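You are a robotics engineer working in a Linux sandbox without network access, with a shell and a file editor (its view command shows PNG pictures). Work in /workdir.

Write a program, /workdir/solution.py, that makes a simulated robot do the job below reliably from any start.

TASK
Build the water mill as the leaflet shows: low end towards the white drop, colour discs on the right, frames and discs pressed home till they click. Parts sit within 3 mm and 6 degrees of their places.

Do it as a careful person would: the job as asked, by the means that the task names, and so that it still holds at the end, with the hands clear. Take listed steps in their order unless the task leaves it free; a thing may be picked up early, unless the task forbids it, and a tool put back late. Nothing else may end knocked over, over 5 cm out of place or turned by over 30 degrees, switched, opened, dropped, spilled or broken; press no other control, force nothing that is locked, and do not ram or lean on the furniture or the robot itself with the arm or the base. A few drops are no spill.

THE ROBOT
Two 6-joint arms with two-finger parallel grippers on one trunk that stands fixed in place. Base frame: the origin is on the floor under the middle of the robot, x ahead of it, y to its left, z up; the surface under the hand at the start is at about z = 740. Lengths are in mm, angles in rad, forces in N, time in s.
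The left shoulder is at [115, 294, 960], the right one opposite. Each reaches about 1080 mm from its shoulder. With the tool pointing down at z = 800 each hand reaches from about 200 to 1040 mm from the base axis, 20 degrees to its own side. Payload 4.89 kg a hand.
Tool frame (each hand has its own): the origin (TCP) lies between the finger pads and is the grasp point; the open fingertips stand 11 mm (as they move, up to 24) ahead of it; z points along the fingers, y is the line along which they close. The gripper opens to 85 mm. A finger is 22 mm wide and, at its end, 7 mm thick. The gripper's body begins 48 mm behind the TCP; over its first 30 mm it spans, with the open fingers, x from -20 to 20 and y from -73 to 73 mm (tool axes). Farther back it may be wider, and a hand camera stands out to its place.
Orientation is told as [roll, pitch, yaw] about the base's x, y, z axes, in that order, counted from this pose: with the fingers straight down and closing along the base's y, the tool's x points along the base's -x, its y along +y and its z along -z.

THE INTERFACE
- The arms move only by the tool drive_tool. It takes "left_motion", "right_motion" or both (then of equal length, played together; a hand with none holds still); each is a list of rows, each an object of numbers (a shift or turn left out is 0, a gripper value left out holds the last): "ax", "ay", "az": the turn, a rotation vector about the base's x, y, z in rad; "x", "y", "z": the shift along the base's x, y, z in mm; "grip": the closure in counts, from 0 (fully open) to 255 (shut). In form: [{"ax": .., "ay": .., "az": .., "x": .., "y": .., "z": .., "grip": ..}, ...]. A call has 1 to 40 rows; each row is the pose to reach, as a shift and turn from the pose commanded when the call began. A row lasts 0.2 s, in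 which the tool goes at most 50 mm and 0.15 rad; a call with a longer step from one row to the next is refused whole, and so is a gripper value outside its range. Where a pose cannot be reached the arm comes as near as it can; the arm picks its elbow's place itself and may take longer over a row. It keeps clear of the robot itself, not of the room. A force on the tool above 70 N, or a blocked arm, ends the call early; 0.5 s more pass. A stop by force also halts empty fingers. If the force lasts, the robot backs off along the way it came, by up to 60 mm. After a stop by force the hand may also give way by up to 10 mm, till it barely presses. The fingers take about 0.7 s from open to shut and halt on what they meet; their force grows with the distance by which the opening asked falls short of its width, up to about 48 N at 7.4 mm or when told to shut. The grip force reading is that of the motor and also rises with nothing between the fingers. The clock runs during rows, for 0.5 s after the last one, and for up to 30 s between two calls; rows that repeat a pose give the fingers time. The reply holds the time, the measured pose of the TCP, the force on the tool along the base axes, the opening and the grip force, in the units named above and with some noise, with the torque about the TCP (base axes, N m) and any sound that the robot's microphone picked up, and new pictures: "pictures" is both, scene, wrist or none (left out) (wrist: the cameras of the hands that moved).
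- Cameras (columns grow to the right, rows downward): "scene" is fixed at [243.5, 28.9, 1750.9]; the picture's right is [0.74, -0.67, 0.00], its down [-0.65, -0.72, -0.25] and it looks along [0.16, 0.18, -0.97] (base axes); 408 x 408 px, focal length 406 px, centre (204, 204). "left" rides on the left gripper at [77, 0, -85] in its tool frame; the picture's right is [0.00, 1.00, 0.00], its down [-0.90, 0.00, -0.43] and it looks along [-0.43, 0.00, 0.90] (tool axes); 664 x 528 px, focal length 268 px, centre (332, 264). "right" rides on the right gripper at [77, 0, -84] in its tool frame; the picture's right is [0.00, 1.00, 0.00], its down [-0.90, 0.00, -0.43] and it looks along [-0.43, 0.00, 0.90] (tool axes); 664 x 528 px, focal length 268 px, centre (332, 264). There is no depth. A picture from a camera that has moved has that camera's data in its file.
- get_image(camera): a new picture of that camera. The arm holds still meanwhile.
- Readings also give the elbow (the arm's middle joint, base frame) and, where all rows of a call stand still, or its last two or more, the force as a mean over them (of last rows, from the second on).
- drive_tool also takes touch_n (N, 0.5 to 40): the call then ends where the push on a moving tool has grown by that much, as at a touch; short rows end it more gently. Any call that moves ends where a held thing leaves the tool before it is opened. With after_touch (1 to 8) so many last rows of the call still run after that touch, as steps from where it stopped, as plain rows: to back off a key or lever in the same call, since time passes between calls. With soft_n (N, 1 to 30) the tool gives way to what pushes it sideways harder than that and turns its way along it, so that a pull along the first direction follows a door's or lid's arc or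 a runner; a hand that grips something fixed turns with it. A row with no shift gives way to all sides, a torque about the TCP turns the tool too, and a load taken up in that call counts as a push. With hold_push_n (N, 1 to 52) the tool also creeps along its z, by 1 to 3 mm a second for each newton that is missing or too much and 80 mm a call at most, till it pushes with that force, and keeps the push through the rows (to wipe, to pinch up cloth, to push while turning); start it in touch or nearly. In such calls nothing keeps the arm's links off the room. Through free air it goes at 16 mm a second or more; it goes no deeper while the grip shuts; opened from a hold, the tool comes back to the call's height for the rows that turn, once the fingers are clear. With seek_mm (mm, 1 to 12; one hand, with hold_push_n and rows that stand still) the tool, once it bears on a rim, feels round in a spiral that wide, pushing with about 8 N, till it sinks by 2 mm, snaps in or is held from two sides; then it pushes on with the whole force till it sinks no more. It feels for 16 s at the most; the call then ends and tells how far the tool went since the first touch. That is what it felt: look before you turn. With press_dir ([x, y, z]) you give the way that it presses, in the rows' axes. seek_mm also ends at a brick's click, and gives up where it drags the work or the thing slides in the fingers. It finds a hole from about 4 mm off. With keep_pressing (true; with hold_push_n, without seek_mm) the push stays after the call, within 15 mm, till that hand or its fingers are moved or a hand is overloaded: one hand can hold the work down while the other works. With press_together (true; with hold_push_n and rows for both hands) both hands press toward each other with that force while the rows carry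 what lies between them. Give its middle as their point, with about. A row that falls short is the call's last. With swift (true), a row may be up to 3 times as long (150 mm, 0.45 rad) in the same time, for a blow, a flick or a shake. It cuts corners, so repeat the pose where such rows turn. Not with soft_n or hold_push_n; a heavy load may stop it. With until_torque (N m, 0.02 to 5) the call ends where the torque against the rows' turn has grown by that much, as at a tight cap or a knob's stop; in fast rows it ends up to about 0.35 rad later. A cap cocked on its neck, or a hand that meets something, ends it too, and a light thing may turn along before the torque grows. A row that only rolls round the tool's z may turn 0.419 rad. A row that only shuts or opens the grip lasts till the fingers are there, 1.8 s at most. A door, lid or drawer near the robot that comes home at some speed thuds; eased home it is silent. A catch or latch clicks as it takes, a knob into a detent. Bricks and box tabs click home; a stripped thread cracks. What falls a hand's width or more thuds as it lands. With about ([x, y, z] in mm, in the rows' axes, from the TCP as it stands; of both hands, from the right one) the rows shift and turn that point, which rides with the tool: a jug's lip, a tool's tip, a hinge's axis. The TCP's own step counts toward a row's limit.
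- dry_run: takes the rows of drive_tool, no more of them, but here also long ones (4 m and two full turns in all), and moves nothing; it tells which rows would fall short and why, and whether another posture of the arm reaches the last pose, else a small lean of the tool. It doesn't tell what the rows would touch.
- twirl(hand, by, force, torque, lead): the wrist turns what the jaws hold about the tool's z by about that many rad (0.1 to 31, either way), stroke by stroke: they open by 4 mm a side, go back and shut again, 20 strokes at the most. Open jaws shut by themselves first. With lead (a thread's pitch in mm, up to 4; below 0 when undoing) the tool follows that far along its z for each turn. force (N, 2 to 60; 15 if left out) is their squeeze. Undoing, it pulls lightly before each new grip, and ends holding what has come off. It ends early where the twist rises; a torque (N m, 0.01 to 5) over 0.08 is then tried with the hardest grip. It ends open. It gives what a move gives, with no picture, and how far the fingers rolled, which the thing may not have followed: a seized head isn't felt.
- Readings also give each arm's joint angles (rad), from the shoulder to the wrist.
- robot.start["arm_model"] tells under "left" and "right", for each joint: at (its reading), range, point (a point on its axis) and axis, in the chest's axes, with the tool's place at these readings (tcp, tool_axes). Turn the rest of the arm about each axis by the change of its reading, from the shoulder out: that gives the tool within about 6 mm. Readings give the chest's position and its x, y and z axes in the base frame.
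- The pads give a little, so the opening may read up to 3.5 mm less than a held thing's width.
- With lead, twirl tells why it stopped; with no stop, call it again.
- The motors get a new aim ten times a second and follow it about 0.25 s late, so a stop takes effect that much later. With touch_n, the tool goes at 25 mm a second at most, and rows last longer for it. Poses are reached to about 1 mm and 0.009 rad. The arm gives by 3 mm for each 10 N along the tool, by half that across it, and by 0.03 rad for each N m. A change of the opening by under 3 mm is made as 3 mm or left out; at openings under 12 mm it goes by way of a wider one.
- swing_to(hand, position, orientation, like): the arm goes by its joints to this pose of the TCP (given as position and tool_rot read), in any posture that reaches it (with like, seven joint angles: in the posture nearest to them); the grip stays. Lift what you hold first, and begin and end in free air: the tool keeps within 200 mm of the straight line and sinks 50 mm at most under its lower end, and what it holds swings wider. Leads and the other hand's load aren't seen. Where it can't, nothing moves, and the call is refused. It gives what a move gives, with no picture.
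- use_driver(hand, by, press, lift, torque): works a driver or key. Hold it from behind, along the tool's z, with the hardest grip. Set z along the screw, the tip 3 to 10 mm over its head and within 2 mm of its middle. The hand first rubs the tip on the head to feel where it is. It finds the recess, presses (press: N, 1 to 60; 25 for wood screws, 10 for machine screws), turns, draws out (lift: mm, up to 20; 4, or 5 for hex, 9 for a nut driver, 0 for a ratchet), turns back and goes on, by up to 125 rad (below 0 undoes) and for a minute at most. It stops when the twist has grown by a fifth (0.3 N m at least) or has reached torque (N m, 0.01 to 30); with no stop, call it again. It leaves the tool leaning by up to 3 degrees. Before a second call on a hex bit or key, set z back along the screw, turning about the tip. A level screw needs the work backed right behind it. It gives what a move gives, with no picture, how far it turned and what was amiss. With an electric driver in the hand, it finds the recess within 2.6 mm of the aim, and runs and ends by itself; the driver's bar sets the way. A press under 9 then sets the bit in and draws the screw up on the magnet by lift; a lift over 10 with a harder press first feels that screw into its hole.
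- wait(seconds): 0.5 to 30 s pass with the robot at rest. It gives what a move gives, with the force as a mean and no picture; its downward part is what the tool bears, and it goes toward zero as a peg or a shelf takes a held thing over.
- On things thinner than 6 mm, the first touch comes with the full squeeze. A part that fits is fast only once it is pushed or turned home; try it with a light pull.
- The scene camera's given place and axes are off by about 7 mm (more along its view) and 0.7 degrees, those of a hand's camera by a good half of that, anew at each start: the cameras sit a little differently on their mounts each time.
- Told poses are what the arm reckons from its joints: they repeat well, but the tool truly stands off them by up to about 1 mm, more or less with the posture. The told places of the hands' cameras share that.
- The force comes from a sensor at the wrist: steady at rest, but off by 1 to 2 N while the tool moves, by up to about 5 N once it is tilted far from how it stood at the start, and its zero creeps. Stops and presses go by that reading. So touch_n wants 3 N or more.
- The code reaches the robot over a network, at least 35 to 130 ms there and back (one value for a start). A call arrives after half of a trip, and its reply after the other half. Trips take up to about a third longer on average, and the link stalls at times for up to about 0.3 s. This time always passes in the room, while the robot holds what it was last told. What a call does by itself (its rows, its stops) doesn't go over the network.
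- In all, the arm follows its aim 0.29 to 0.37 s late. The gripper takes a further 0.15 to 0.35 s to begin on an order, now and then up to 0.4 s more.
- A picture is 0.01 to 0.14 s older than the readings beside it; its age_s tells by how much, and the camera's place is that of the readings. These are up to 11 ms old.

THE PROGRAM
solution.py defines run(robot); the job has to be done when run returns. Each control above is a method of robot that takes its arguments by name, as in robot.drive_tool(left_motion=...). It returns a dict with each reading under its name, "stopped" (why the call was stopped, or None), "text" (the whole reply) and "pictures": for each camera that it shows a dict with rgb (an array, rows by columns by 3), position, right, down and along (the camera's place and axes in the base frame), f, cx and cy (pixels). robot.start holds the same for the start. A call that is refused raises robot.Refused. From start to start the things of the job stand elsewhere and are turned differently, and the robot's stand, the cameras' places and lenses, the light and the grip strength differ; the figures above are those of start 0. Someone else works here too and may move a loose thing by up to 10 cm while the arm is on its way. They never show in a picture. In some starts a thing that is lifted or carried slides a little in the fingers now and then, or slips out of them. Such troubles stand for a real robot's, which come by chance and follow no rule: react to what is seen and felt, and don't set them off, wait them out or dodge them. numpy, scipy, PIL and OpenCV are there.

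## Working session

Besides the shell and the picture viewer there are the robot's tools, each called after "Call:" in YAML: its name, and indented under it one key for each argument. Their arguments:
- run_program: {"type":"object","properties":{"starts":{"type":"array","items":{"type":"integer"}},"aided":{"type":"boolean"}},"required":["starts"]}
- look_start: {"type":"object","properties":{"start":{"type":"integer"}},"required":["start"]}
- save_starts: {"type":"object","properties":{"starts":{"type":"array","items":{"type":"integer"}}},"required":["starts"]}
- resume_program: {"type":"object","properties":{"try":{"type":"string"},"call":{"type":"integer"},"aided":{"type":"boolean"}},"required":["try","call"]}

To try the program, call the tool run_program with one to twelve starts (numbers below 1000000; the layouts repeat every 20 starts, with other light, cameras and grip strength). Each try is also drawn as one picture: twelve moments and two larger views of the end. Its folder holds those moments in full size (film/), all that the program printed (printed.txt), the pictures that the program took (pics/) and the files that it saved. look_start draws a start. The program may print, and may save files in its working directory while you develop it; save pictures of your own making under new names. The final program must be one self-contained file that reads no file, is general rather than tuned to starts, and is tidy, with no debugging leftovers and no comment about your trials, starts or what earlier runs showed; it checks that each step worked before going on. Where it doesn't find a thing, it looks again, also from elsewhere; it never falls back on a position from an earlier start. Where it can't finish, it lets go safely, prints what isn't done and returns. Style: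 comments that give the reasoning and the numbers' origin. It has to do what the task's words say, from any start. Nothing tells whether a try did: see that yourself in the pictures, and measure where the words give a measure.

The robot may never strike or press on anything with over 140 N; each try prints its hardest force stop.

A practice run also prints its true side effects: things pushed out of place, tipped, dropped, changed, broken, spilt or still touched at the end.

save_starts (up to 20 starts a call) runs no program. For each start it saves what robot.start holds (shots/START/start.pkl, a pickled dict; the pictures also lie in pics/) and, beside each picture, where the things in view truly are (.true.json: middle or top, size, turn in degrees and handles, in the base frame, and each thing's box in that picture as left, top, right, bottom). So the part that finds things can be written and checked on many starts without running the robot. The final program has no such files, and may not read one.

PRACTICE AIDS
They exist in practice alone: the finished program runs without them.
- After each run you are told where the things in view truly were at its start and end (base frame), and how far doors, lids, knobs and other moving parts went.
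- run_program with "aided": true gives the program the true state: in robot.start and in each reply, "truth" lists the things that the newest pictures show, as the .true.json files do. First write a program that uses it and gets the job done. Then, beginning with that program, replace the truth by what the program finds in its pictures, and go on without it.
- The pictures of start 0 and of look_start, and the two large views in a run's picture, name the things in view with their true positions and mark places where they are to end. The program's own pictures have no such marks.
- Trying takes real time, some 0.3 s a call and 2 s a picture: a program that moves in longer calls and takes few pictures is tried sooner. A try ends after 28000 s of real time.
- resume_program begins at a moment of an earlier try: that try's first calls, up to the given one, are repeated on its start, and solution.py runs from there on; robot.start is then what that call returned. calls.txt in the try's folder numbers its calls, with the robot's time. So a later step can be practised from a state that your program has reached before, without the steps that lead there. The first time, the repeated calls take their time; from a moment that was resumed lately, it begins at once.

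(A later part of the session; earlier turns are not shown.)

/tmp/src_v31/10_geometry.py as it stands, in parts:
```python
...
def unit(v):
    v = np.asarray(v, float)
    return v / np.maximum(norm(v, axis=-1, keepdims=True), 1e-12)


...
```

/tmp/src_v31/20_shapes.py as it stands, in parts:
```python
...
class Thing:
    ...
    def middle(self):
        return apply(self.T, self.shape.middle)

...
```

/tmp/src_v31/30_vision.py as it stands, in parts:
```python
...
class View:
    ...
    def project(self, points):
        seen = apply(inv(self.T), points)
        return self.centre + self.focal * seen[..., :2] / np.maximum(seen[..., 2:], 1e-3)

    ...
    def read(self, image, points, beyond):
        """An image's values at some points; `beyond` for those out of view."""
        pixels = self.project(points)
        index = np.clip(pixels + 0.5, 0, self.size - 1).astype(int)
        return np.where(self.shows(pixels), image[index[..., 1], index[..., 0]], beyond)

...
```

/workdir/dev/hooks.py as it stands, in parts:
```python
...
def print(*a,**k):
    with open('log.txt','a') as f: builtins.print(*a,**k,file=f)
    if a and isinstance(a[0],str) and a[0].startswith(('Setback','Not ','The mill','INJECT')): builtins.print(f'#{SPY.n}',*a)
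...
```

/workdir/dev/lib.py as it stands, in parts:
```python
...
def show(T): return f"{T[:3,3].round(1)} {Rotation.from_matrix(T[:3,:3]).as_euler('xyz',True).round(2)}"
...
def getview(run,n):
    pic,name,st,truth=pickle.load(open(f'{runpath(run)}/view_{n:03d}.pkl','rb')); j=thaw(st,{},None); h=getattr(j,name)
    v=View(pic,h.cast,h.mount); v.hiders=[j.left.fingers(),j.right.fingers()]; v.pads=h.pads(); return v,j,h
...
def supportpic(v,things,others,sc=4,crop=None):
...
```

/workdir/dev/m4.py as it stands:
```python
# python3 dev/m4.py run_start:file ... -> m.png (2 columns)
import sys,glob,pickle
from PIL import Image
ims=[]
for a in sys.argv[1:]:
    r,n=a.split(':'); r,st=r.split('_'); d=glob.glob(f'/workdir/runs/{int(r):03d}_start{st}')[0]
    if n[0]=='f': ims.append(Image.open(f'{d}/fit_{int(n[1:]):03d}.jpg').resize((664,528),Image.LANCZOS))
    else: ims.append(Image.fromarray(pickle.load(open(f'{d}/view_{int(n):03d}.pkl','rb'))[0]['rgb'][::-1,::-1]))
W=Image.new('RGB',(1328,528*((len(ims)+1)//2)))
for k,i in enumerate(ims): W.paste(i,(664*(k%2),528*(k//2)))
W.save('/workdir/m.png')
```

Call:
run_program:
  starts: [4,11,17,21]

```text
start 4: the program ran to its end; ended at 429 s after 257 calls; force stops 0; side effects: none; picture: runs/031_start4/film.png
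truly, at the start (base frame, mm): mill basin middle [568.0, 155.0, 753.0], turned -90.0 degrees; paddle wheel middle [653.0, -107.0, 787.0], turned 93.0 degrees; paddle wheel middle [553.0, -106.0, 787.0], turned 93.0 degrees; yellow bridge middle [638.0, 340.0, 773.0], turned -1.0 degrees; orange hopper middle [456.0, -32.0, 784.0], turned -90.0 degrees; hopper strainer middle [457.0, -162.0, 763.0], turned -87.0 degrees; side frame middle [642.0, 496.0, 836.0], turned -91.0 degrees; colour disc middle [500.0, 461.0, 753.0], turned -66.0 degrees; side frame middle [641.0, 439.0, 836.0], turned -91.0 degrees; colour disc middle [498.0, 361.0, 753.0], turned -41.0 degrees; frame tray middle [594.0, 405.0, 752.0], turned -91.0 degrees; wheel tray middle [561.0, -98.0, 753.0], turned -90.0 degrees
truly, at the end (base frame, mm): mill basin middle [572.0, 156.0, 753.0], turned -90.0 degrees; paddle wheel middle [602.0, 149.0, 891.0], turned 0.0 degrees; paddle wheel middle [532.0, 149.0, 816.0], turned -180.0 degrees; yellow bridge middle [605.0, 157.0, 936.0], turned -90.0 degrees; orange hopper middle [580.0, 157.0, 982.0], turned -90.0 degrees; hopper strainer middle [581.0, 156.0, 1020.0], turned -90.0 degrees; side frame middle [584.0, 209.0, 835.0], turned -90.0 degrees; colour disc middle [602.0, 84.0, 891.0], turned -180.0 degrees; side frame middle [584.0, 105.0, 835.0], turned -90.0 degrees; colour disc middle [532.0, 84.0, 816.0], turned -180.0 degrees; mini oven door middle [627.0, -561.0, 1053.0], turned to -0.0 degrees (shut 0.0, open 88.0)
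truly, parts that move: mini oven door turns from 0 (shut) to 88 (open) degrees: -0 at the start, -0 to -0 on the way, -0 at the end
#257 The mill is built.

start 11: the program ran to its end; ended at 505 s after 303 calls; force stops 0; side effects: none; picture: runs/031_start11/film.png
truly, at the start (base frame, mm): mill basin middle [616.0, 354.0, 753.0], turned -89.0 degrees; paddle wheel middle [747.0, 70.0, 787.0], turned 88.0 degrees; paddle wheel middle [647.0, 81.0, 787.0], turned 88.0 degrees; yellow bridge middle [621.0, 555.0, 773.0], turned -2.0 degrees; orange hopper middle [558.0, 163.0, 784.0], turned -96.0 degrees; hopper strainer middle [547.0, 34.0, 763.0], turned -93.0 degrees; side frame middle [627.0, 710.0, 836.0], turned -92.0 degrees; colour disc middle [484.0, 677.0, 753.0], turned -67.0 degrees; side frame middle [626.0, 653.0, 836.0], turned -92.0 degrees; colour disc middle [482.0, 577.0, 753.0], turned -42.0 degrees; wheel tray middle [656.0, 88.0, 753.0], turned -96.0 degrees; frame tray middle [578.0, 620.0, 752.0], turned -92.0 degrees; mini oven door middle [677.0, -361.0, 1053.0], turned to -0.0 degrees (shut 0.0, open 88.0)
truly, at the end (base frame, mm): mill basin middle [618.0, 354.0, 753.0], turned -88.0 degrees; paddle wheel middle [648.0, 346.0, 891.0], turned 1.0 degrees; paddle wheel middle [578.0, 344.0, 816.0], turned 2.0 degrees; yellow bridge middle [650.0, 355.0, 936.0], turned -88.0 degrees; orange hopper middle [626.0, 355.0, 982.0], turned -88.0 degrees; hopper strainer middle [627.0, 354.0, 1020.0], turned -88.0 degrees; side frame middle [629.0, 406.0, 835.0], turned -89.0 degrees; colour disc middle [649.0, 281.0, 891.0], turned -179.0 degrees; side frame middle [631.0, 302.0, 835.0], turned -88.0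 degrees; colour disc middle [580.0, 280.0, 816.0], turned -178.0 degrees; mini oven door middle [677.0, -361.0, 1053.0], turned to -0.0 degrees (shut 0.0, open 88.0)
truly, parts that move: mini oven door turns from 0 (shut) to 88 (open) degrees: -0 at the start, -0 to -0 on the way, -0 at the end
#23 Setback: the frame has left the fingers.
#79 Setback: the frame has left the fingers.
#303 The mill is built.

start 17: the program ran to its end; ended at 246 s after 148 calls; force stops 0; side effects: none; picture: runs/031_start17/film.png
truly, at the start (base frame, mm): mill basin middle [418.0, 255.0, 753.0], turned -90.0 degrees; paddle wheel middle [503.0, -18.0, 787.0], turned 90.0 degrees; paddle wheel middle [404.0, -12.0, 787.0], turned 90.0 degrees; yellow bridge middle [456.0, 465.0, 773.0], turned 7.0 degrees; orange hopper middle [311.0, 66.0, 784.0], turned -93.0 degrees; hopper strainer middle [305.0, -64.0, 763.0], turned -90.0 degrees; side frame middle [440.0, 620.0, 836.0], turned -83.0 degrees; colour disc middle [303.0, 567.0, 753.0], turned -58.0 degrees; side frame middle [447.0, 564.0, 836.0], turned -83.0 degrees; colour disc middle [315.0, 468.0, 753.0], turned -33.0 degrees; frame tray middle [404.0, 524.0, 752.0], turned -83.0 degrees; wheel tray middle [412.0, -5.0, 753.0], turned -93.0 degrees; water mill leaflet middle [724.0, 327.0, 873.0], turned -84.0 degrees
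truly, at the end (base frame, mm): mill basin middle [422.0, 254.0, 753.0], turned -90.0 degrees; paddle wheel middle [451.0, 246.0, 891.0], turned 0.0 degrees; paddle wheel middle [381.0, 245.0, 816.0], turned 0.0 degrees; orange hopper middle [311.0, 66.0, 784.0], turned -93.0 degrees; hopper strainer middle [305.0, -64.0, 763.0], turned -90.0 degrees; side frame middle [434.0, 306.0, 835.0], turned -90.0 degrees; colour disc middle [303.0, 567.0, 753.0], turned -58.0 degrees; side frame middle [434.0, 202.0, 835.0], turned -90.0 degrees; colour disc middle [461.0, 74.0, 769.0], turned 1.0 degrees; wheel tray middle [412.0, -5.0, 753.0], turned -93.0 degrees; water mill leaflet middle [724.0, 327.0, 873.0], turned -84.0 degrees
truly, parts that move: mini oven door turns from 0 (shut) to 88 (open) degrees: -0 at the start, -0 to -0 on the way, -0 at the end
#141 Setback: the disc is not where it was.
#148 Setback: the right hand fell short: out of reach.
#148 Setback: the right hand has no way back.
#148 Setback: the right hand has no way back.
#148 Setback: the right hand has no way back.
#148 Setback: the right hand has no way back.
#148 Setback: the right hand has no way back.
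#148 Setback: the right hand has no way back.
#148 Setback: the right hand has no way back.
#148 Setback: the right hand has no way back.
#148 Setback: the right hand has no way back.
#148 Setback: the right hand has no way back.
#148 Not clear: the right hand has no way back.
#148 Not done: the lower disc is not in its place; the upper disc is not in its place; the bridge is not in its place; the hopper is not in its place; the strainer is not in its place.

start 21: the program ran to its end; ended at 448 s after 256 calls; force stops 0; side effects: none; picture: runs/031_start21/film.png
truly, at the start (base frame, mm): mill basin middle [552.0, 149.0, 753.0], turned 95.0 degrees; paddle wheel middle [693.0, -122.0, 787.0], turned 97.0 degrees; paddle wheel middle [593.0, -128.0, 787.0], turned 97.0 degrees; yellow bridge middle [672.0, 363.0, 773.0], turned 3.0 degrees; orange hopper middle [492.0, -61.0, 784.0], turned -87.0 degrees; hopper strainer middle [502.0, -191.0, 763.0], turned -84.0 degrees; side frame middle [666.0, 519.0, 836.0], turned -87.0 degrees; colour disc middle [526.0, 475.0, 753.0], turned -62.0 degrees; side frame middle [669.0, 462.0, 836.0], turned -87.0 degrees; colour disc middle [531.0, 375.0, 753.0], turned -37.0 degrees; wheel tray middle [601.0, -120.0, 753.0], turned -87.0 degrees; frame tray middle [624.0, 425.0, 752.0], turned -87.0 degrees
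truly, at the end (base frame, mm): mill basin middle [554.0, 148.0, 753.0], turned 96.0 degrees; paddle wheel middle [523.0, 153.0, 891.0], turned 6.0 degrees; paddle wheel middle [592.0, 159.0, 816.0], turned -174.0 degrees; yellow bridge middle [521.0, 144.0, 936.0], turned 95.0 degrees; orange hopper middle [546.0, 146.0, 982.0], turned 95.0 degrees; hopper strainer middle [545.0, 146.0, 1020.0], turned 95.0 degrees; side frame middle [537.0, 198.0, 835.0], turned 96.0 degrees; colour disc middle [516.0, 217.0, 891.0], turned 6.0 degrees; side frame middle [547.0, 95.0, 835.0], turned 96.0 degrees; colour disc middle [586.0, 224.0, 816.0], turned 6.0 degrees; mini oven door middle [677.0, -561.0, 1053.0], turned to -0.0 degrees (shut 0.0, open 88.0)
truly, parts that move: mini oven door turns from 0 (shut) to 88 (open) degrees: -0 at the start, -0 to -0 on the way, -0 at the end
#256 The mill is built.
```

```bash
cd /workdir && awk '/^#1[6-9] |^#2[0-3] |^#7[2-9] |RECOG|TAKE frame|Setback/' runs/031_start11/log.txt | cut -c1-290; echo; sed -n '/===== lower disc/,$p' runs/031_start17/log.txt | head -60 | cut -c1-220
```

```text
#17 t32.9 l 20r g166  p[622.0, 600.8, 970.6] F[-3.0, 3.4, -1.3] M[-0.17, -0.25, -0.29] o29.9  
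#18 t34.4 l 4r g166  p[622.2, 633.3, 959.2] F[-3.5, 4.0, -1.5] M[-0.16, -0.28, -0.39] o29.9  
#19 look left
#20 t35.8 l 2r  p[624.7, 631.9, 948.6] F[-3.2, 4.1, -1.1] M[-0.21, -0.25, -0.34] o29.9  
#21 t37.9 l 7r {'touch_n': 8} p[624.9, 632.0, 913.8] F[-3.4, 4.1, -1.0] M[-0.24, -0.24, -0.35] o29.9  
#22 t39.4 l 2r g255  p[624.8, 632.0, 913.6] F[-3.5, 3.8, -1.0] M[-0.23, -0.25, -0.35] o26.4  
   TAKE frame [626.8 652.6 748.9] [-0.04 -0.02 -1.26] lean in part 55 dir [ 0.    0.82 -0.57] world [ 0.02  0.82 -0.57] w26.4
#23 t40.7 l 5r  p[625.0, 631.8, 938.4] F[-3.4, 4.0, -1.7] M[-0.14, -0.28, -0.4] o0.0 stopped in row 5 (left hand): the held thing left the tool; the commanded pose is now the measured one 
Setback: the frame has left the fingers.
   RECOGNISED frame 3 views near [662. 674. 798.] [626.9 654.3 748.7] [ 0.27 -0.   -0.54]
   TAKE frame [627.7 653.3 748.2] [ 0.19 -0.03 -0.69] lean in part 55 dir [ 0.    0.82 -0.57] world [ 0.01  0.82 -0.57] w26.4
#72 look left
#74 t119.2 l 10r g166  p[623.9, 691.0, 959.4] F[-3.4, 3.1, -1.1] M[-0.16, -0.29, -0.36] o29.9  
#75 look left
#76 t120.5 l 2r  p[627.2, 689.1, 949.0] F[-3.5, 4.1, -1.1] M[-0.23, -0.28, -0.35] o29.9  
#77 t122.8 l 8r {'touch_n': 8} p[627.2, 689.4, 913.4] F[-3.5, 3.8, -1.0] M[-0.19, -0.27, -0.34] o29.9  
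#78 t124.6 l 2r g255  p[627.2, 689.4, 913.4] F[-3.4, 3.6, -1.6] M[-0.11, -0.27, -0.33] o26.4  
   TAKE frame [628.7 709.8 748.8] [-0.07  0.01 -1.22] lean in part 55 dir [ 0.    0.82 -0.57] world [ 0.02  0.82 -0.57] w26.4
#79 t125.9 l 5r  p[627.0, 689.2, 938.3] F[-3.5, 3.5, -1.4] M[-0.13, -0.27, -0.37] o0.0 stopped in row 5 (left hand): the held thing left the tool; the commanded pose is now the measured one 
Setback: the frame has left the fingers.
   RECOGNISED frame 2 views near [661. 755. 798.] [629.5 711.5 748.5] [ 0.12 -0.05 -0.72]
   TAKE frame [630.1 710.3 747.9] [ 0.08 -0.1  -0.81] lean in part 55 dir [ 0.    0.82 -0.57] world [ 0.01  0.82 -0.57] w26.4

===== lower disc cpu 21
   TAKE disc [313.1 469.2 745. ] [-0.01  0.01  0.33] None
#111 t182.1 l 14r g63  p[312.1, 469.5, 815.9] F[0.3, 0.1, -1.1] M[0.05, 0.09, 0.07] o63.5  
#112 look left
   fit disc sup 0.96 n 93 dx [ 1.63 -1.65 -0.5 ] [ 0.01  0.01 -2.83] -> [314.7 467.6 744.5] [ 0.01  0.01 -2.5 ]
#113 t183.4 l 2r  p[314.2, 467.9, 804.4] F[-0.2, 0.5, -0.3] M[-0.05, 0.0, 0.07] o63.5  
#114 t185.5 l 7r {'touch_n': 8} p[314.2, 468.3, 769.7] F[0.2, -0.1, -0.4] M[0.04, 0.03, 0.05] o63.5  
#115 t187.6 l 2r g255  p[314.2, 468.2, 769.9] F[0.3, 0.2, -0.6] M[0.02, 0.06, 0.08] o47.1  
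   TAKE disc [314.7 467.6 744.5] [ 0.01  0.01 -2.5 ] lean in part 30 dir [-0.35  0.35 -0.87] world [-0.34  0.37 -0.87] w48.0
#116 t189.3 l 5r  p[313.9, 468.0, 795.4] F[0.1, 0.2, -1.3] M[0.04, 0.06, 0.05] o47.1  
#118 t194.9 l 20r  p[350.9, 116.5, 1001.8] F[0.0, -1.0, -0.1] M[0.09, -0.05, 0.03] o47.1  
#119 t196.4 l 4r  p[356.3, 64.1, 1032.6] F[0.3, -1.6, -0.2] M[0.08, -0.07, 0.02] o47.1  
#120 look left
   fit disc sup 0.78 n 67 dx [-2.67  0.24  1.56] [-0.1   0.56 -0.06] -> [ 348.4   47.9 1010.9] [ 42.5   -1.15 161.17]
#122 t199.1 r 8r g159  p[342.8, -2.7, 1066.7] F[1.5, 1.3, -0.6] M[-0.1, 0.07, 0.12] o32.5  
#123 t200.3 r 2r  p[344.9, 4.0, 1060.3] F[1.6, 1.2, -0.4] M[-0.13, 0.07, 0.1] o32.5  
#124 t202.6 r 8r {'touch_n': 8} p[354.2, 28.6, 1036.9] F[1.0, 0.9, -0.4] M[-0.11, 0.01, 0.08] o32.5  
#125 t204.3 r 2r g255  p[354.4, 29.3, 1038.1] F[2.9, 4.0, 1.9] M[0.06, 0.16, 0.29] o16.1  
   TAKE disc [ 348.4   47.9 1010.9] [ 42.5   -1.15 161.17] lean in part 90 dir [-0. -1. -0.] world [ 0.23  0.7  -0.68] w16.0
#126 t206.0 l 2r g75  p[355.7, 63.2, 1031.1] F[-0.1, -1.7, -0.1] M[0.07, -0.09, 0.09] o59.5  
#127 t207.7 l 5r  p[354.1, 105.0, 1051.2] F[-0.1, -2.5, -0.2] M[0.13, -0.11, 0.08] o59.5  
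#129 t212.3 l 19r  p[290.4, 380.4, 1120.5] F[0.0, -0.3, -0.5] M[0.05, 0.0, 0.0] o59.5  
#131 t214.4 r 6r  p[344.2, 25.4, 1032.7] F[2.4, 1.2, -0.3] M[-0.07, 0.06, 0.11] o16.1  
#133 t217.1 l 9r  p[316.8, 47.7, 1164.7] F[0.3, -0.6, -0.1] M[0.1, 0.02, 0.06] o59.5  
#134 t218.6 l 2r g0  p[317.3, 47.2, 1164.5] F[0.3, -0.2, -0.1] M[0.05, 0.02, 0.03] o85.2  
#135 look left
#137 t222.0 l 12r  p[352.0, 18.6, 1164.8] F[-0.1, 0.4, 0.0] M[-0.04, -0.02, 0.01] o85.2  
#138 look left
   fit disc sup 0.80 n 117 dx [-1.1   0.92  2.16] [ 1.2 -0.4 -0. ] -> [ 349.    50.8 1014.5] [ 31.47 -13.62 134.5 ]
#140 t225.6 l 13r g63  p[358.5, 105.2, 1052.5] F[-0.1, -1.7, 0.1] M[0.11, -0.1, 0.08] o64.5  
#141 look left
   fit disc sup 0.48 n 89 dx [0.3  0.86 0.  ] [-0.06  0.   -0.  ] -> [ 348.3   51.4 1014.3] [ 31.45 -13.67 134.48]
Setback: the disc is not where it was.
#143 t231.8 r 20r  p[387.1, 47.7, 1157.9] F[0.8, 0.7, -0.3] M[-0.09, 0.04, 0.01] o16.1  
#144 t236.4 r 20r  p[439.3, 74.9, 1124.1] F[-0.3, 0.0, 0.4] M[0.0, -0.03, 0.02] o16.1  
#145 t239.1 r 10r  p[439.7, 74.9, 823.0] F[-0.2, 0.0, 0.2] M[-0.01, -0.02, 0.02] o16.1  
#146 t242.8 r 20r {'touch_n': 4} p[439.7, 74.9, 804.0] F[-0.3, 0.5, 0.5] M[-0.08, -0.03, 0.03] o16.1  
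#147 t244.3 r 2r g165  p[439.8, 74.9, 804.0] F[-0.1, 0.3, 0.8] M[-0.06, -0.02, 0.02] o30.1  
#148 t246.1 r 5r  p[439.3, 75.6, 848.8] F[-0.1, 0.4, -0.5] M[-0.07, -0.02, -0.01] o30.1  
Setback: the right hand fell short: out of reach.
Setback: the right hand has no way back.
Setback: the right hand has no way back.
Setback: the right hand has no way back.
Setback: the right hand has no way back.
Setback: the right hand has no way back.
Setback: the right hand has no way back.
Setback: the right hand has no way back.
Setback: the right hand has no way back.
Setback: the right hand has no way back.
Setback: the right hand has no way back.
Not clear: the right hand has no way back.
Not done: the lower disc is not in its place; the upper disc is not in its place; the bridge is not in its place; the hopper is not in its place; the strainer is not in its place.
```

```bash
cd /workdir && ls runs/031_start17 | head -80 | tr '\n' ' '; tail -8 runs/031_start17/calls.txt | cut -c1-400; python3 dev/m4.py 31_17:f141 31_17:f138 31_17:f120
```

```text
calls.txt cp_014.pkl cp_033.pkl cp_043.pkl cp_061.pkl cp_072.pkl cp_091.pkl cp_109.pkl film film.png fit_014.jpg fit_018.jpg fit_025.jpg fit_027.jpg fit_030.jpg fit_033.jpg fit_043.jpg fit_046.jpg fit_053.jpg fit_055.jpg fit_058.jpg fit_061.jpg fit_072.jpg fit_075.jpg fit_083.jpg fit_085.jpg fit_088.jpg fit_091.jpg fit_094.jpg fit_101.jpg fit_103.jpg fit_106.jpg fit_109.jpg fit_112.jpg fit_120.jpg fit_138.jpg fit_141.jpg log.txt pics printed.txt solution.py view_005.pkl view_008.pkl view_011.pkl view_014.pkl view_018.pkl view_025.pkl view_027.pkl view_030.pkl view_033.pkl view_043.pkl view_046.pkl view_053.pkl view_055.pkl view_058.pkl view_061.pkl view_072.pkl view_075.pkl view_083.pkl view_085.pkl view_088.pkl view_091.pkl view_094.pkl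 view_101.pkl view_103.pkl view_106.pkl view_109.pkl view_112.pkl view_120.pkl view_135.pkl view_138.pkl view_141.pkl 141 225.7 s get_image
142 227.1 s dry_run
143 231.8 s drive_tool
144 236.4 s drive_tool
145 239.1 s drive_tool
146 242.8 s drive_tool
147 244.3 s drive_tool
148 246.1 s drive_tool
```

View /workdir/m.png

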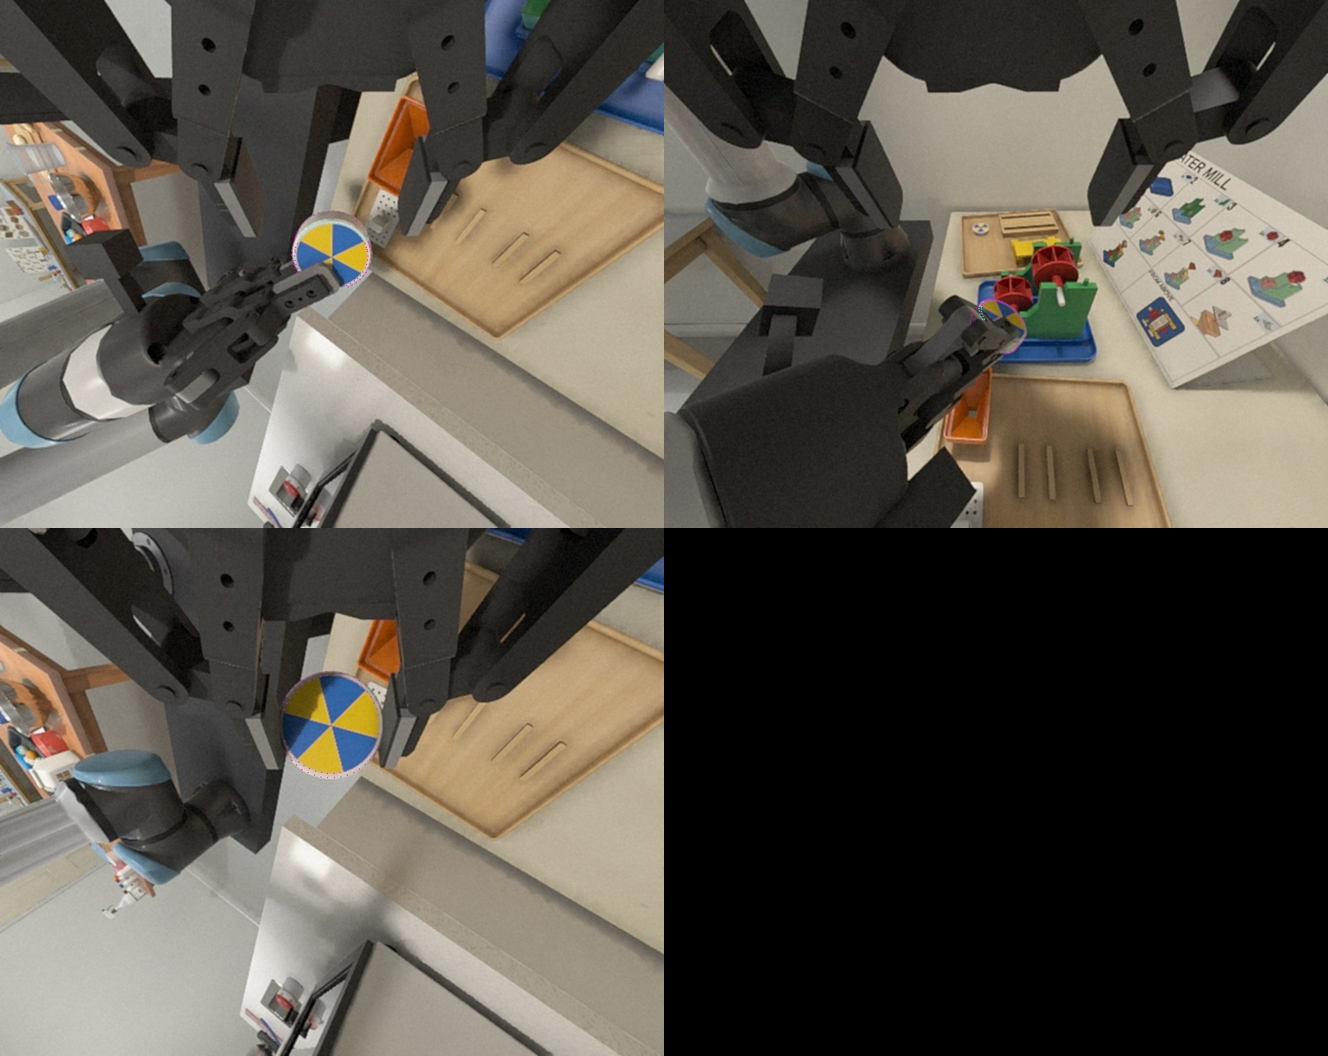

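View /workdir/runs/031_start17/film.png

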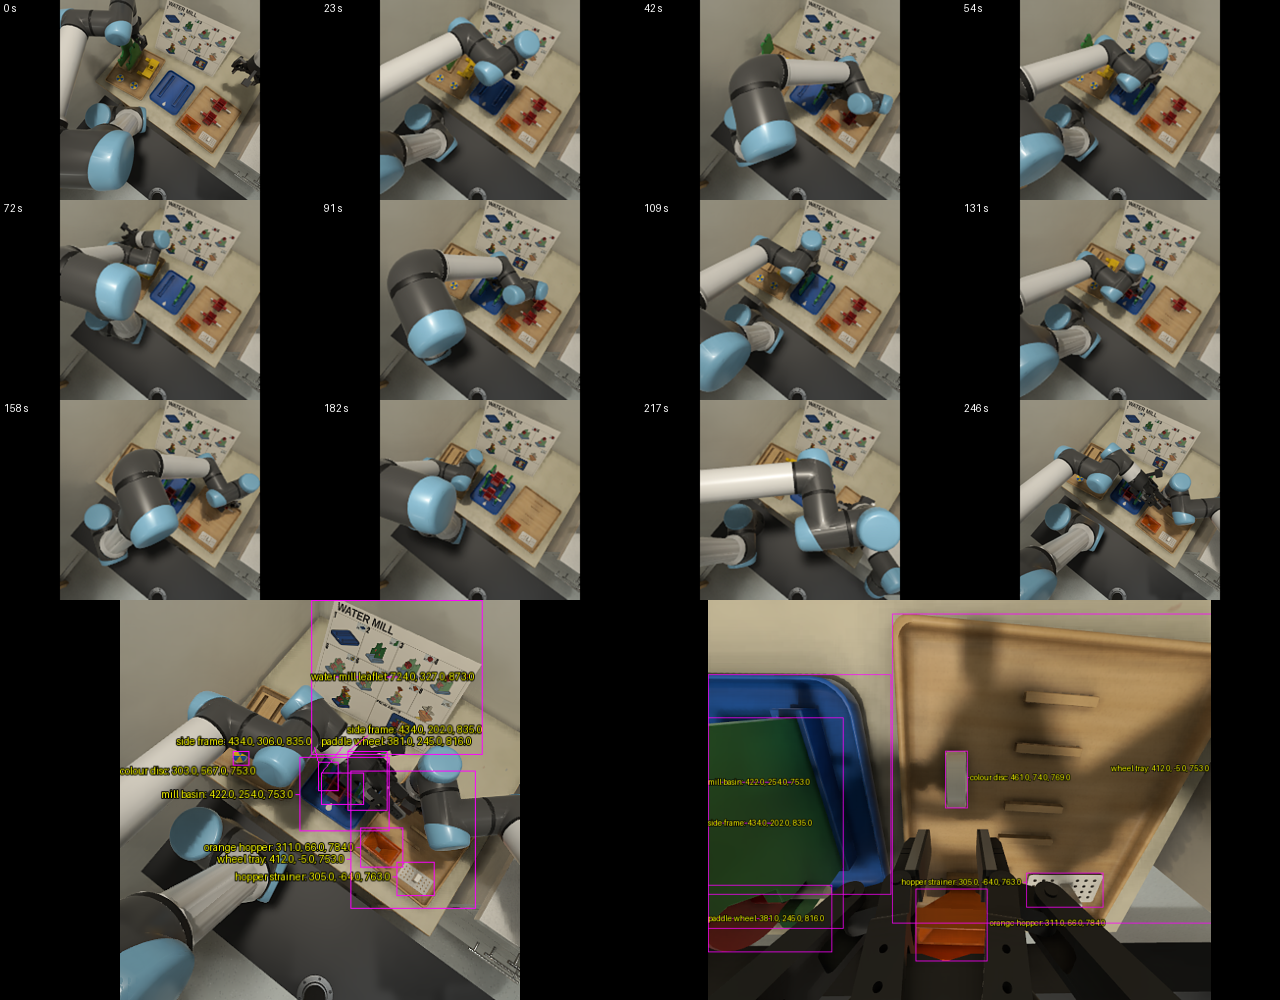

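```bash
cd /workdir && cat > solution.py <<'E'
def run(robot):
    print(robot.start['text'][:900])
    r=robot.drive_tool(right_motion=[{'z':-1.5*(k+1)} for k in range(20)],touch_n=4)
    print(r['stopped'], r['text'][:1200])
    r=robot.drive_tool(right_motion=[{'z':0,'grip':165}]*2)
    r=robot.drive_tool(right_motion=[{'z':15},{'z':30},{'z':45},{'z':45}])
    print(r['stopped'], r['text'][:900])
E
```

```text
(no output)
```

Call:
resume_program:
  try: "031_start17"
  call: 145

```text
start 17: the program ran to its end; ended at 246 s after 3 calls; force stops 0; side effects: none; picture: runs/032_start17/film.png
truly, at the start (base frame, mm): mill basin middle [418.0, 255.0, 753.0], turned -90.0 degrees; paddle wheel middle [503.0, -18.0, 787.0], turned 90.0 degrees; paddle wheel middle [404.0, -12.0, 787.0], turned 90.0 degrees; yellow bridge middle [456.0, 465.0, 773.0], turned 7.0 degrees; orange hopper middle [311.0, 66.0, 784.0], turned -93.0 degrees; hopper strainer middle [305.0, -64.0, 763.0], turned -90.0 degrees; side frame middle [440.0, 620.0, 836.0], turned -83.0 degrees; colour disc middle [303.0, 567.0, 753.0], turned -58.0 degrees; side frame middle [447.0, 564.0, 836.0], turned -83.0 degrees; colour disc middle [315.0, 468.0, 753.0], turned -33.0 degrees; frame tray middle [404.0, 524.0, 752.0], turned -83.0 degrees; wheel tray middle [412.0, -5.0, 753.0], turned -93.0 degrees; water mill leaflet middle [724.0, 327.0, 873.0], turned -84.0 degrees
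truly, at the end (base frame, mm): mill basin middle [422.0, 254.0, 753.0], turned -90.0 degrees; paddle wheel middle [451.0, 246.0, 891.0], turned 0.0 degrees; paddle wheel middle [381.0, 245.0, 816.0], turned 0.0 degrees; yellow bridge middle [456.0, 465.0, 773.0], turned 7.0 degrees; orange hopper middle [311.0, 66.0, 784.0], turned -93.0 degrees; hopper strainer middle [305.0, -64.0, 763.0], turned -90.0 degrees; side frame middle [434.0, 306.0, 835.0], turned -90.0 degrees; colour disc middle [303.0, 567.0, 753.0], turned -58.0 degrees; side frame middle [434.0, 202.0, 835.0], turned -90.0 degrees; colour disc middle [457.0, 74.0, 769.0], turned 1.0 degrees; wheel tray middle [412.0, -5.0, 753.0], turned -93.0 degrees; water mill leaflet middle [724.0, 327.0, 873.0], turned -84.0 degrees
t: 239.1
left_position: [358.4, 105.4, 1052.0]
left_tool_rot: [0.908, 0.787, 2.609]
left_ft_force: [0.0, -1.6, 0.0]
left_wrist_torque: [0.1, -0.09, 0.05]
left_opening: 64.5
left_grip_force: 0.0
left_joint angles: [-0.126, -0.387, 0.0, 2.396, 1.705, 0.473, 1.897]
left_elbow: [-98.9, 393.0, 1353.1]
right_position: [439.7, 75.0, 823.2]
right_tool_rot: [0.019, 0.0, -3.126]
right_ft_force: [-0.2, 0.0, 0.2]
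right_wrist_torque: [-0.01, -0.02, 0.02]
right_opening: 16.1
right_grip_force: 45.0
right_joint angles: [0.705, 0.539, 0.0, 1.751, 2.278, 1.585, -2.452]
right_elbow: [222.0, -273.2, 1325.0]
right joints allow a turn about the tool's z of: [5.411, -0.524]
chest position: [-0.2, 0.0, 959.8]
chest axes: [[1.0, 0.0, 0.0], [0.0, 1.0, 0.0], [0.0, 0.0, 1.0]]
None t: 243.0
left_position: [358.4, 105.4, 1052.0]
left_tool_rot: [0.908, 0.787, 2.609]
left_ft_force: [0.0, -1.4, 0.3]
left_wrist_torque: [0.13, -0.09, 0.05]
left_opening: 64.5
left_grip_force: 0.0
left_joint angles: [-0.126, -0.387, 0.0, 2.396, 1.705, 0.473, 1.897]
left_elbow: [-98.1, 393.0, 1353.1]
right_position: [439.9, 75.0, 803.7]
right_tool_rot: [0.019, -0.002, -3.126]
right_ft_force: [-0.8, -0.1, 0.5]
right_wrist_torque: [0.0, -0.12, 0.02]
right_opening: 16.1
right_grip_force: 45.1
right_joint angles: [0.705, 0.571, 0.0, 1.763, 2.32, 1.585, -2.452]
right_elbow: [230.2, -266.0, 1317.9]
right hand out of reach, approached as far as the arm can: row 16 (row 16: the arm would meet the other arm; short by 4.0 mm and 0.0 rad)
right joints allow a turn about the tool's z of: [5.411, 0.0]
chest position: [-0.2, 0.0, 959.8]
chest axes: [[1.0, 0.0, 0.0], [0.0, 1.0, 0.0], [0.0, 0.0, 1.0]]
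None t: 246.0
left_position: [358.4, 105.3, 1052.0]
left_tool_rot: [0.908, 0.787, 2.609]
left_ft_force: [0.3, -1.7, 0.2]
left_wrist_torque: [0.14, -0.07, 0.02]
left_opening: 64.5
left_grip_force: 0.0
left_joint angles: [-0.126, -0.387, 0.0, 2.396, 1.705, 0.473, 1.897]
left_elbow: [-98.1, 393.0, 1353.1]
right_position: [439.7, 74.8, 847.8]
right_tool_rot: [0.019, -0.002, -3.126]
right_ft_force: [-0.3, 0.3, -0.2]
right_wrist_torque: [-0.06, -0.04, -0.01]
right_opening: 30.1
right_grip_force: 0.0
right_joint angles: [0.705, 0.501, 0.0, 1.733, 2.222, 1.585, -2.452]
right_elbow: [210.9, -282.1, 1333.0]
right joints allow a turn about the tool's z of: [5.411, -0.524]
chest position: [-0.2, 0.0, 959.8]
chest axes: [[1.0, 0.0, 0.0], [0.0, 1.0, 0.0], [0.0, 0.0, 1.0]]
```

```bash
cd /workdir && cat > dev/t2.py <<'E'
exec(open('/workdir/dev/lib.py').read())
ims=[]
for n in (135,138,141):
    v,j,h=getview('31_17',n); t=j.right.load
    print(n,show(t.T),'cam',v.T[:3,3].round(), 'n.view', (t.T[:3,2]@unit(v.T[:3,3]-t.middle)).round(2))
    c=v.project(t.middle[None])[0]; x,y=664-int(c[0]),528-int(c[1])
    ims.append(supportpic(v,[t],j.things,5,(x-55,y-55,x+55,y+55)))
W=Image.new('RGB',(550*3,550))
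for k,i in enumerate(ims): W.paste(i,(550*k,0))
W.save('m.png')
E
python3 dev/t2.py; sed -n 131,300p src/30_vision.py
```

```text
135 [ 347.8   51.8 1012.4] [ 30.22 -13.28 134.71] cam [ 219.   28. 1219.] n.view 0.4
138 [ 347.8   51.8 1012.4] [ 30.22 -13.28 134.71] cam [ 354.  -81. 1219.] n.view 0.58
141 [ 349.    50.8 1014.5] [ 31.47 -13.62 134.5 ] cam [ 406.  159. 1140.] n.view 0.89
def visible_edges(view, thing, others):
    """The edge points of a thing that a view shows.

    Returns the points (in the thing's axes), their outward normals in the
    picture, their colours, which of them are silhouettes, and which of those
    stand against another colour.
    """
    shape, T = thing.shape, thing.T
    eye = apply(inv(T), view.T[:3, 3])
    sight = unit(eye - shape.points)
    a, b = (shape.n1 * sight).sum(1), (shape.n2 * sight).sum(1)
    silhouette = a * b < 0
    crease = (a > 0.12) & (b > 0.12) & ((shape.n1 * shape.n2).sum(1) < 0.82)
    i = np.flatnonzero((silhouette | crease) & (np.abs((shape.tangents * sight).sum(1)) < 0.97))
    outward, bisector = unit(np.cross(shape.tangents[i], sight[i])), unit(shape.n1[i] + shape.n2[i])
    outward *= np.sign((outward * bisector).sum(1, keepdims=True))
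    points = shape.points[i] + shape.rounding[i] * np.where(silhouette[i, None], outward, bisector)
    pixels = view.project(apply(T, points))
    along = unit(view.project(apply(T, points + 0.1 * shape.tangents[i])) - pixels)
    normals = np.c_[-along[:, 1], along[:, 0]]
    normals *= np.sign((normals * (view.project(apply(T, points + 0.1 * outward)) - pixels)).sum(1, keepdims=True))
    depth = apply(inv(view.T) @ T, points)[:, 2]
    seen = view.shows(pixels, 4) & (depth > 20)
    seen &= (shape.colours[i] != "hole") | (depth < view.focal)     # further off they blur
    seen &= shape.depth(eye, points - eye, 0.08)[0] > 1 - 1 / norm(points - eye, axis=1)
    points, pixels, normals, depth = points[seen], pixels[seen], normals[seen], depth[seen]
    colours, silhouette = shape.colours[i][seen], silhouette[i][seen]
    seen, border = np.ones(len(points), bool), silhouette.copy()
    for other, side in itertools.product([thing, *others], (-2.5, 2.5)):
        rays = view.rays(pixels + side * normals) @ other.T[:3, :3]
        behind, tint = other.shape.depth(apply(inv(other.T), view.T[:3, 3]), rays)
        if other is not thing:
            seen &= behind > depth - 1
        if side > 0:
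            border &= tint != colours
    return points[seen], normals[seen], colours[seen], silhouette[seen], border[seen]


def find_edges(view, pixels, normals, colours, border, reach):
    """How far along each normal the picture has its edge, and how surely (0 to 1).

    An edge counts only with the thing's colour on its inner side, and one to
    another colour counts more than one of mere shading.
    """
    offsets = np.arange(-reach - 3, reach + 3.1, 0.5)
    line = pixels[:, None] + offsets[None, :, None] * normals[:, None]

    def sample(image, where, how=cv2.INTER_LINEAR):
        return cv2.remap(image, where.astype(np.float32), None, how, borderMode=cv2.BORDER_REPLICATE)

    sideways = np.c_[-normals[:, 1], normals[:, 0]][:, None]
    profile = sum(sample(view.image, line + k * sideways, cv2.INTER_CUBIC) for k in (-1, 0, 1)) / 3
    own = np.zeros(line.shape[:2])
    for colour in set(colours):
        own[colours == colour] = sample(view.masks[colour], line[colours == colour])
    dark = sample(view.masks["dark"], line) * ~np.isin(colours, ("dark", "hole"))[:, None]
    # Each step is taken over 1.5 px, its two sides are read 2.25 px from its middle.
    steps = norm(profile[:, 6:-3] - profile[:, 3:-6], axis=2) / (profile.mean((1, 2))[:, None] + 25)
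    where = offsets[:-9] + 2.25
    inner, outer = np.maximum(own[:, :-9], own[:, 2:-7]), own[:, 9:]
    trust = inner * (1 - np.maximum(dark[:, :-9], dark[:, 9:]))
    merit = np.minimum(steps, 0.5 + 0.2 * steps) * trust * np.exp(-(where / reach) ** 2)
    merit *= 1 + np.where(border[:, None], 1 - outer, 0.5 * (outer - 1))
    rows, last = np.arange(len(pixels)), len(where) - 2
    k = np.clip(merit.argmax(1), 1, last)
    for _ in range(3):
        k = np.clip(k + (steps[rows, k + 1] > steps[rows, k]) - 1 * (steps[rows, k - 1] > steps[rows, k]), 1, last)
    before, peak, after = (steps[rows, k + d] for d in (-1, 0, 1))
    between = np.clip(0.5 * (before - after) / np.minimum(before - 2 * peak + after, -1e-6), -1, 1)
    sure = np.clip((peak - 0.07) / 0.25, 0, 1) * trust[rows, k] * (peak >= np.maximum(before, after))
    if reach > 4:   # far off, only a change of colour can be told from its neighbours
        sure *= border * (1 - outer[rows, k])
    return where[k] + 0.5 * between, sure


class Body:
    """Things that move as one, by how much they may (sigma, in the anchor's axes).

    After a fit, `count` is the number of their silhouette's points in view, and
    `support` the share of these that the pictures bear out.
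    """

    def __init__(self, things, anchor, sigma):
        self.things, self.anchor, self.sigma = things, anchor.copy(), np.array(sigma, float)
        self.held_at = [inv(anchor) @ thing.T for thing in things]
        self.x, self.support, self.count = np.zeros(6), 0.0, 0

    def move(self, x):
        self.x = x
        for thing, T in zip(self.things, self.held_at):
            thing.T = self.anchor @ step(x) @ T


RESTING = (15, 15, 0.5, 0.003, 0.003, 0.2)   # free to slide on what it stands on
IN_HAND = (6, 1, 6, 0.02, 0.15, 0.02)        # free to slide and turn between the pads
LYING = (8, 8, 8, 0.15, 0.15, 0.15)          # anyhow
VIEW_SLACK = np.array([0.4, 0.4, 0.4, 0.001, 0.001, 0.001])     # the arm's error, pose to pose
MOUNT_SLACK = np.array([5, 5, 5, 0.008, 0.008, 0.008])          # the camera on its mount


def resting(things, height):
    """Things that stand level, the first at a known height, and may have slid."""
    level = levelled(things[0].T)
    level[2, 3] = height
    change = level @ inv(things[0].T)
    for thing in things:
        thing.T = change @ thing.T
    return Body(things, level, RESTING)


def floating(thing, sigma):
    """A thing that may be off in any way about its middle, but for turns that do not show."""
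    sigma = np.array(sigma, float)
    if thing.shape.axis is not None:
        sigma[3 + thing.shape.axis] = 1e-4
    return Body([thing], pose(thing.middle, thing.T[:3, :3]), sigma)


def fit(views, bodies, others=(), reaches=(6, 4, 3, 2, 2), calibrate=False):
    """Moves the bodies until their edges lie on those of the pictures.

    Gauss-Newton, with the search for edges narrowing to the given reaches in
    pixels. With `calibrate` the camera's mount is fitted too, and returned.
    """
    things = [thing for body in bodies for thing in body.things]
    scene = things + [other for other in others if other not in things]
    slack = [body.sigma for body in bodies] + [VIEW_SLACK] * len(views)
    sigma = np.concatenate(slack + [MOUNT_SLACK if calibrate else np.full(6, 1e-6)])
    x = np.concatenate([body.x for body in bodies] + [np.zeros(6 * len(views) + 6)])
    sightings = [(v, b, thing) for v in range(len(views)) for b, body in enumerate(bodies) for thing in body.things]
    if calibrate:   # the hand's own pads stand at a known place, close to the camera
        sightings += [(v, None, view.pads) for v, view in enumerate(views)]
    edges = {}
    for round_, reach in enumerate(reaches):
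        normal, gradient = np.diag(sigma ** -2.0), -x / sigma ** 2
        tally = np.zeros((len(bodies), 2))
        for v, b, thing in sightings:
            view = views[v]
            if round_ % 2 == 0:
                hiders = [] if b is None else [t for t in scene if t is not thing] + view.hiders
                edges[v, thing] = visible_edges(view, thing, hiders)
            points, normals, colours, silhouette, border = edges[v, thing]
            if len(points) < 5:
                continue
            world = apply(thing.T, points)
            seen = apply(inv(view.T), world)
            wide = reach * (2 if b is None and reach > 4 else 1)
            pixels = view.project(world)
            miss, sure = find_edges(view, pixels, normals, colours, border, wide)
            slope = view.slopes(world, normals) @ view.T[:3, :3]
            jacobian = np.zeros((len(points), len(x)))
            jacobian[:, 6 * (len(bodies) + v):][:, :6] = jacobian[:, -6:] = -np.c_[slope, np.cross(seen, slope)]
            if b is not None:
                body = bodies[b]
                slope = slope @ view.T[:3, :3].T @ body.anchor[:3, :3]
                lever = apply(inv(body.anchor), world) - body.x[:3]
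                jacobian[:, 6 * b:6 * b + 6] = np.c_[slope, np.cross(lever, slope)]
                counted = silhouette & ((colours == "hole") | ~view.covered(pixels - 2 * normals, thing.shape.colour))
                tally[b] += ((sure > 0.2) & (np.abs(miss) < 1.2))[counted].sum(), counted.sum()
            weight = sure / (1 + (miss / (0.3 * wide)) ** 2)
            normal += jacobian.T @ (jacobian * weight[:, None])
            gradient += jacobian.T @ (weight * miss)
        x = x + np.linalg.solve(normal, gradient)
        parts = x.reshape(-1, 6)
        for body, part, (good, total) in zip(bodies, parts, tally):
            body.move(part)
            body.support, body.count = good / max(total, 1), int(total)
        for view, part in zip(views, parts[len(bodies):]):
            view.T = view.told @ view.mount @ step(parts[-1]) @ step(part)
    return views[0].mount @ step(parts[-1])
```

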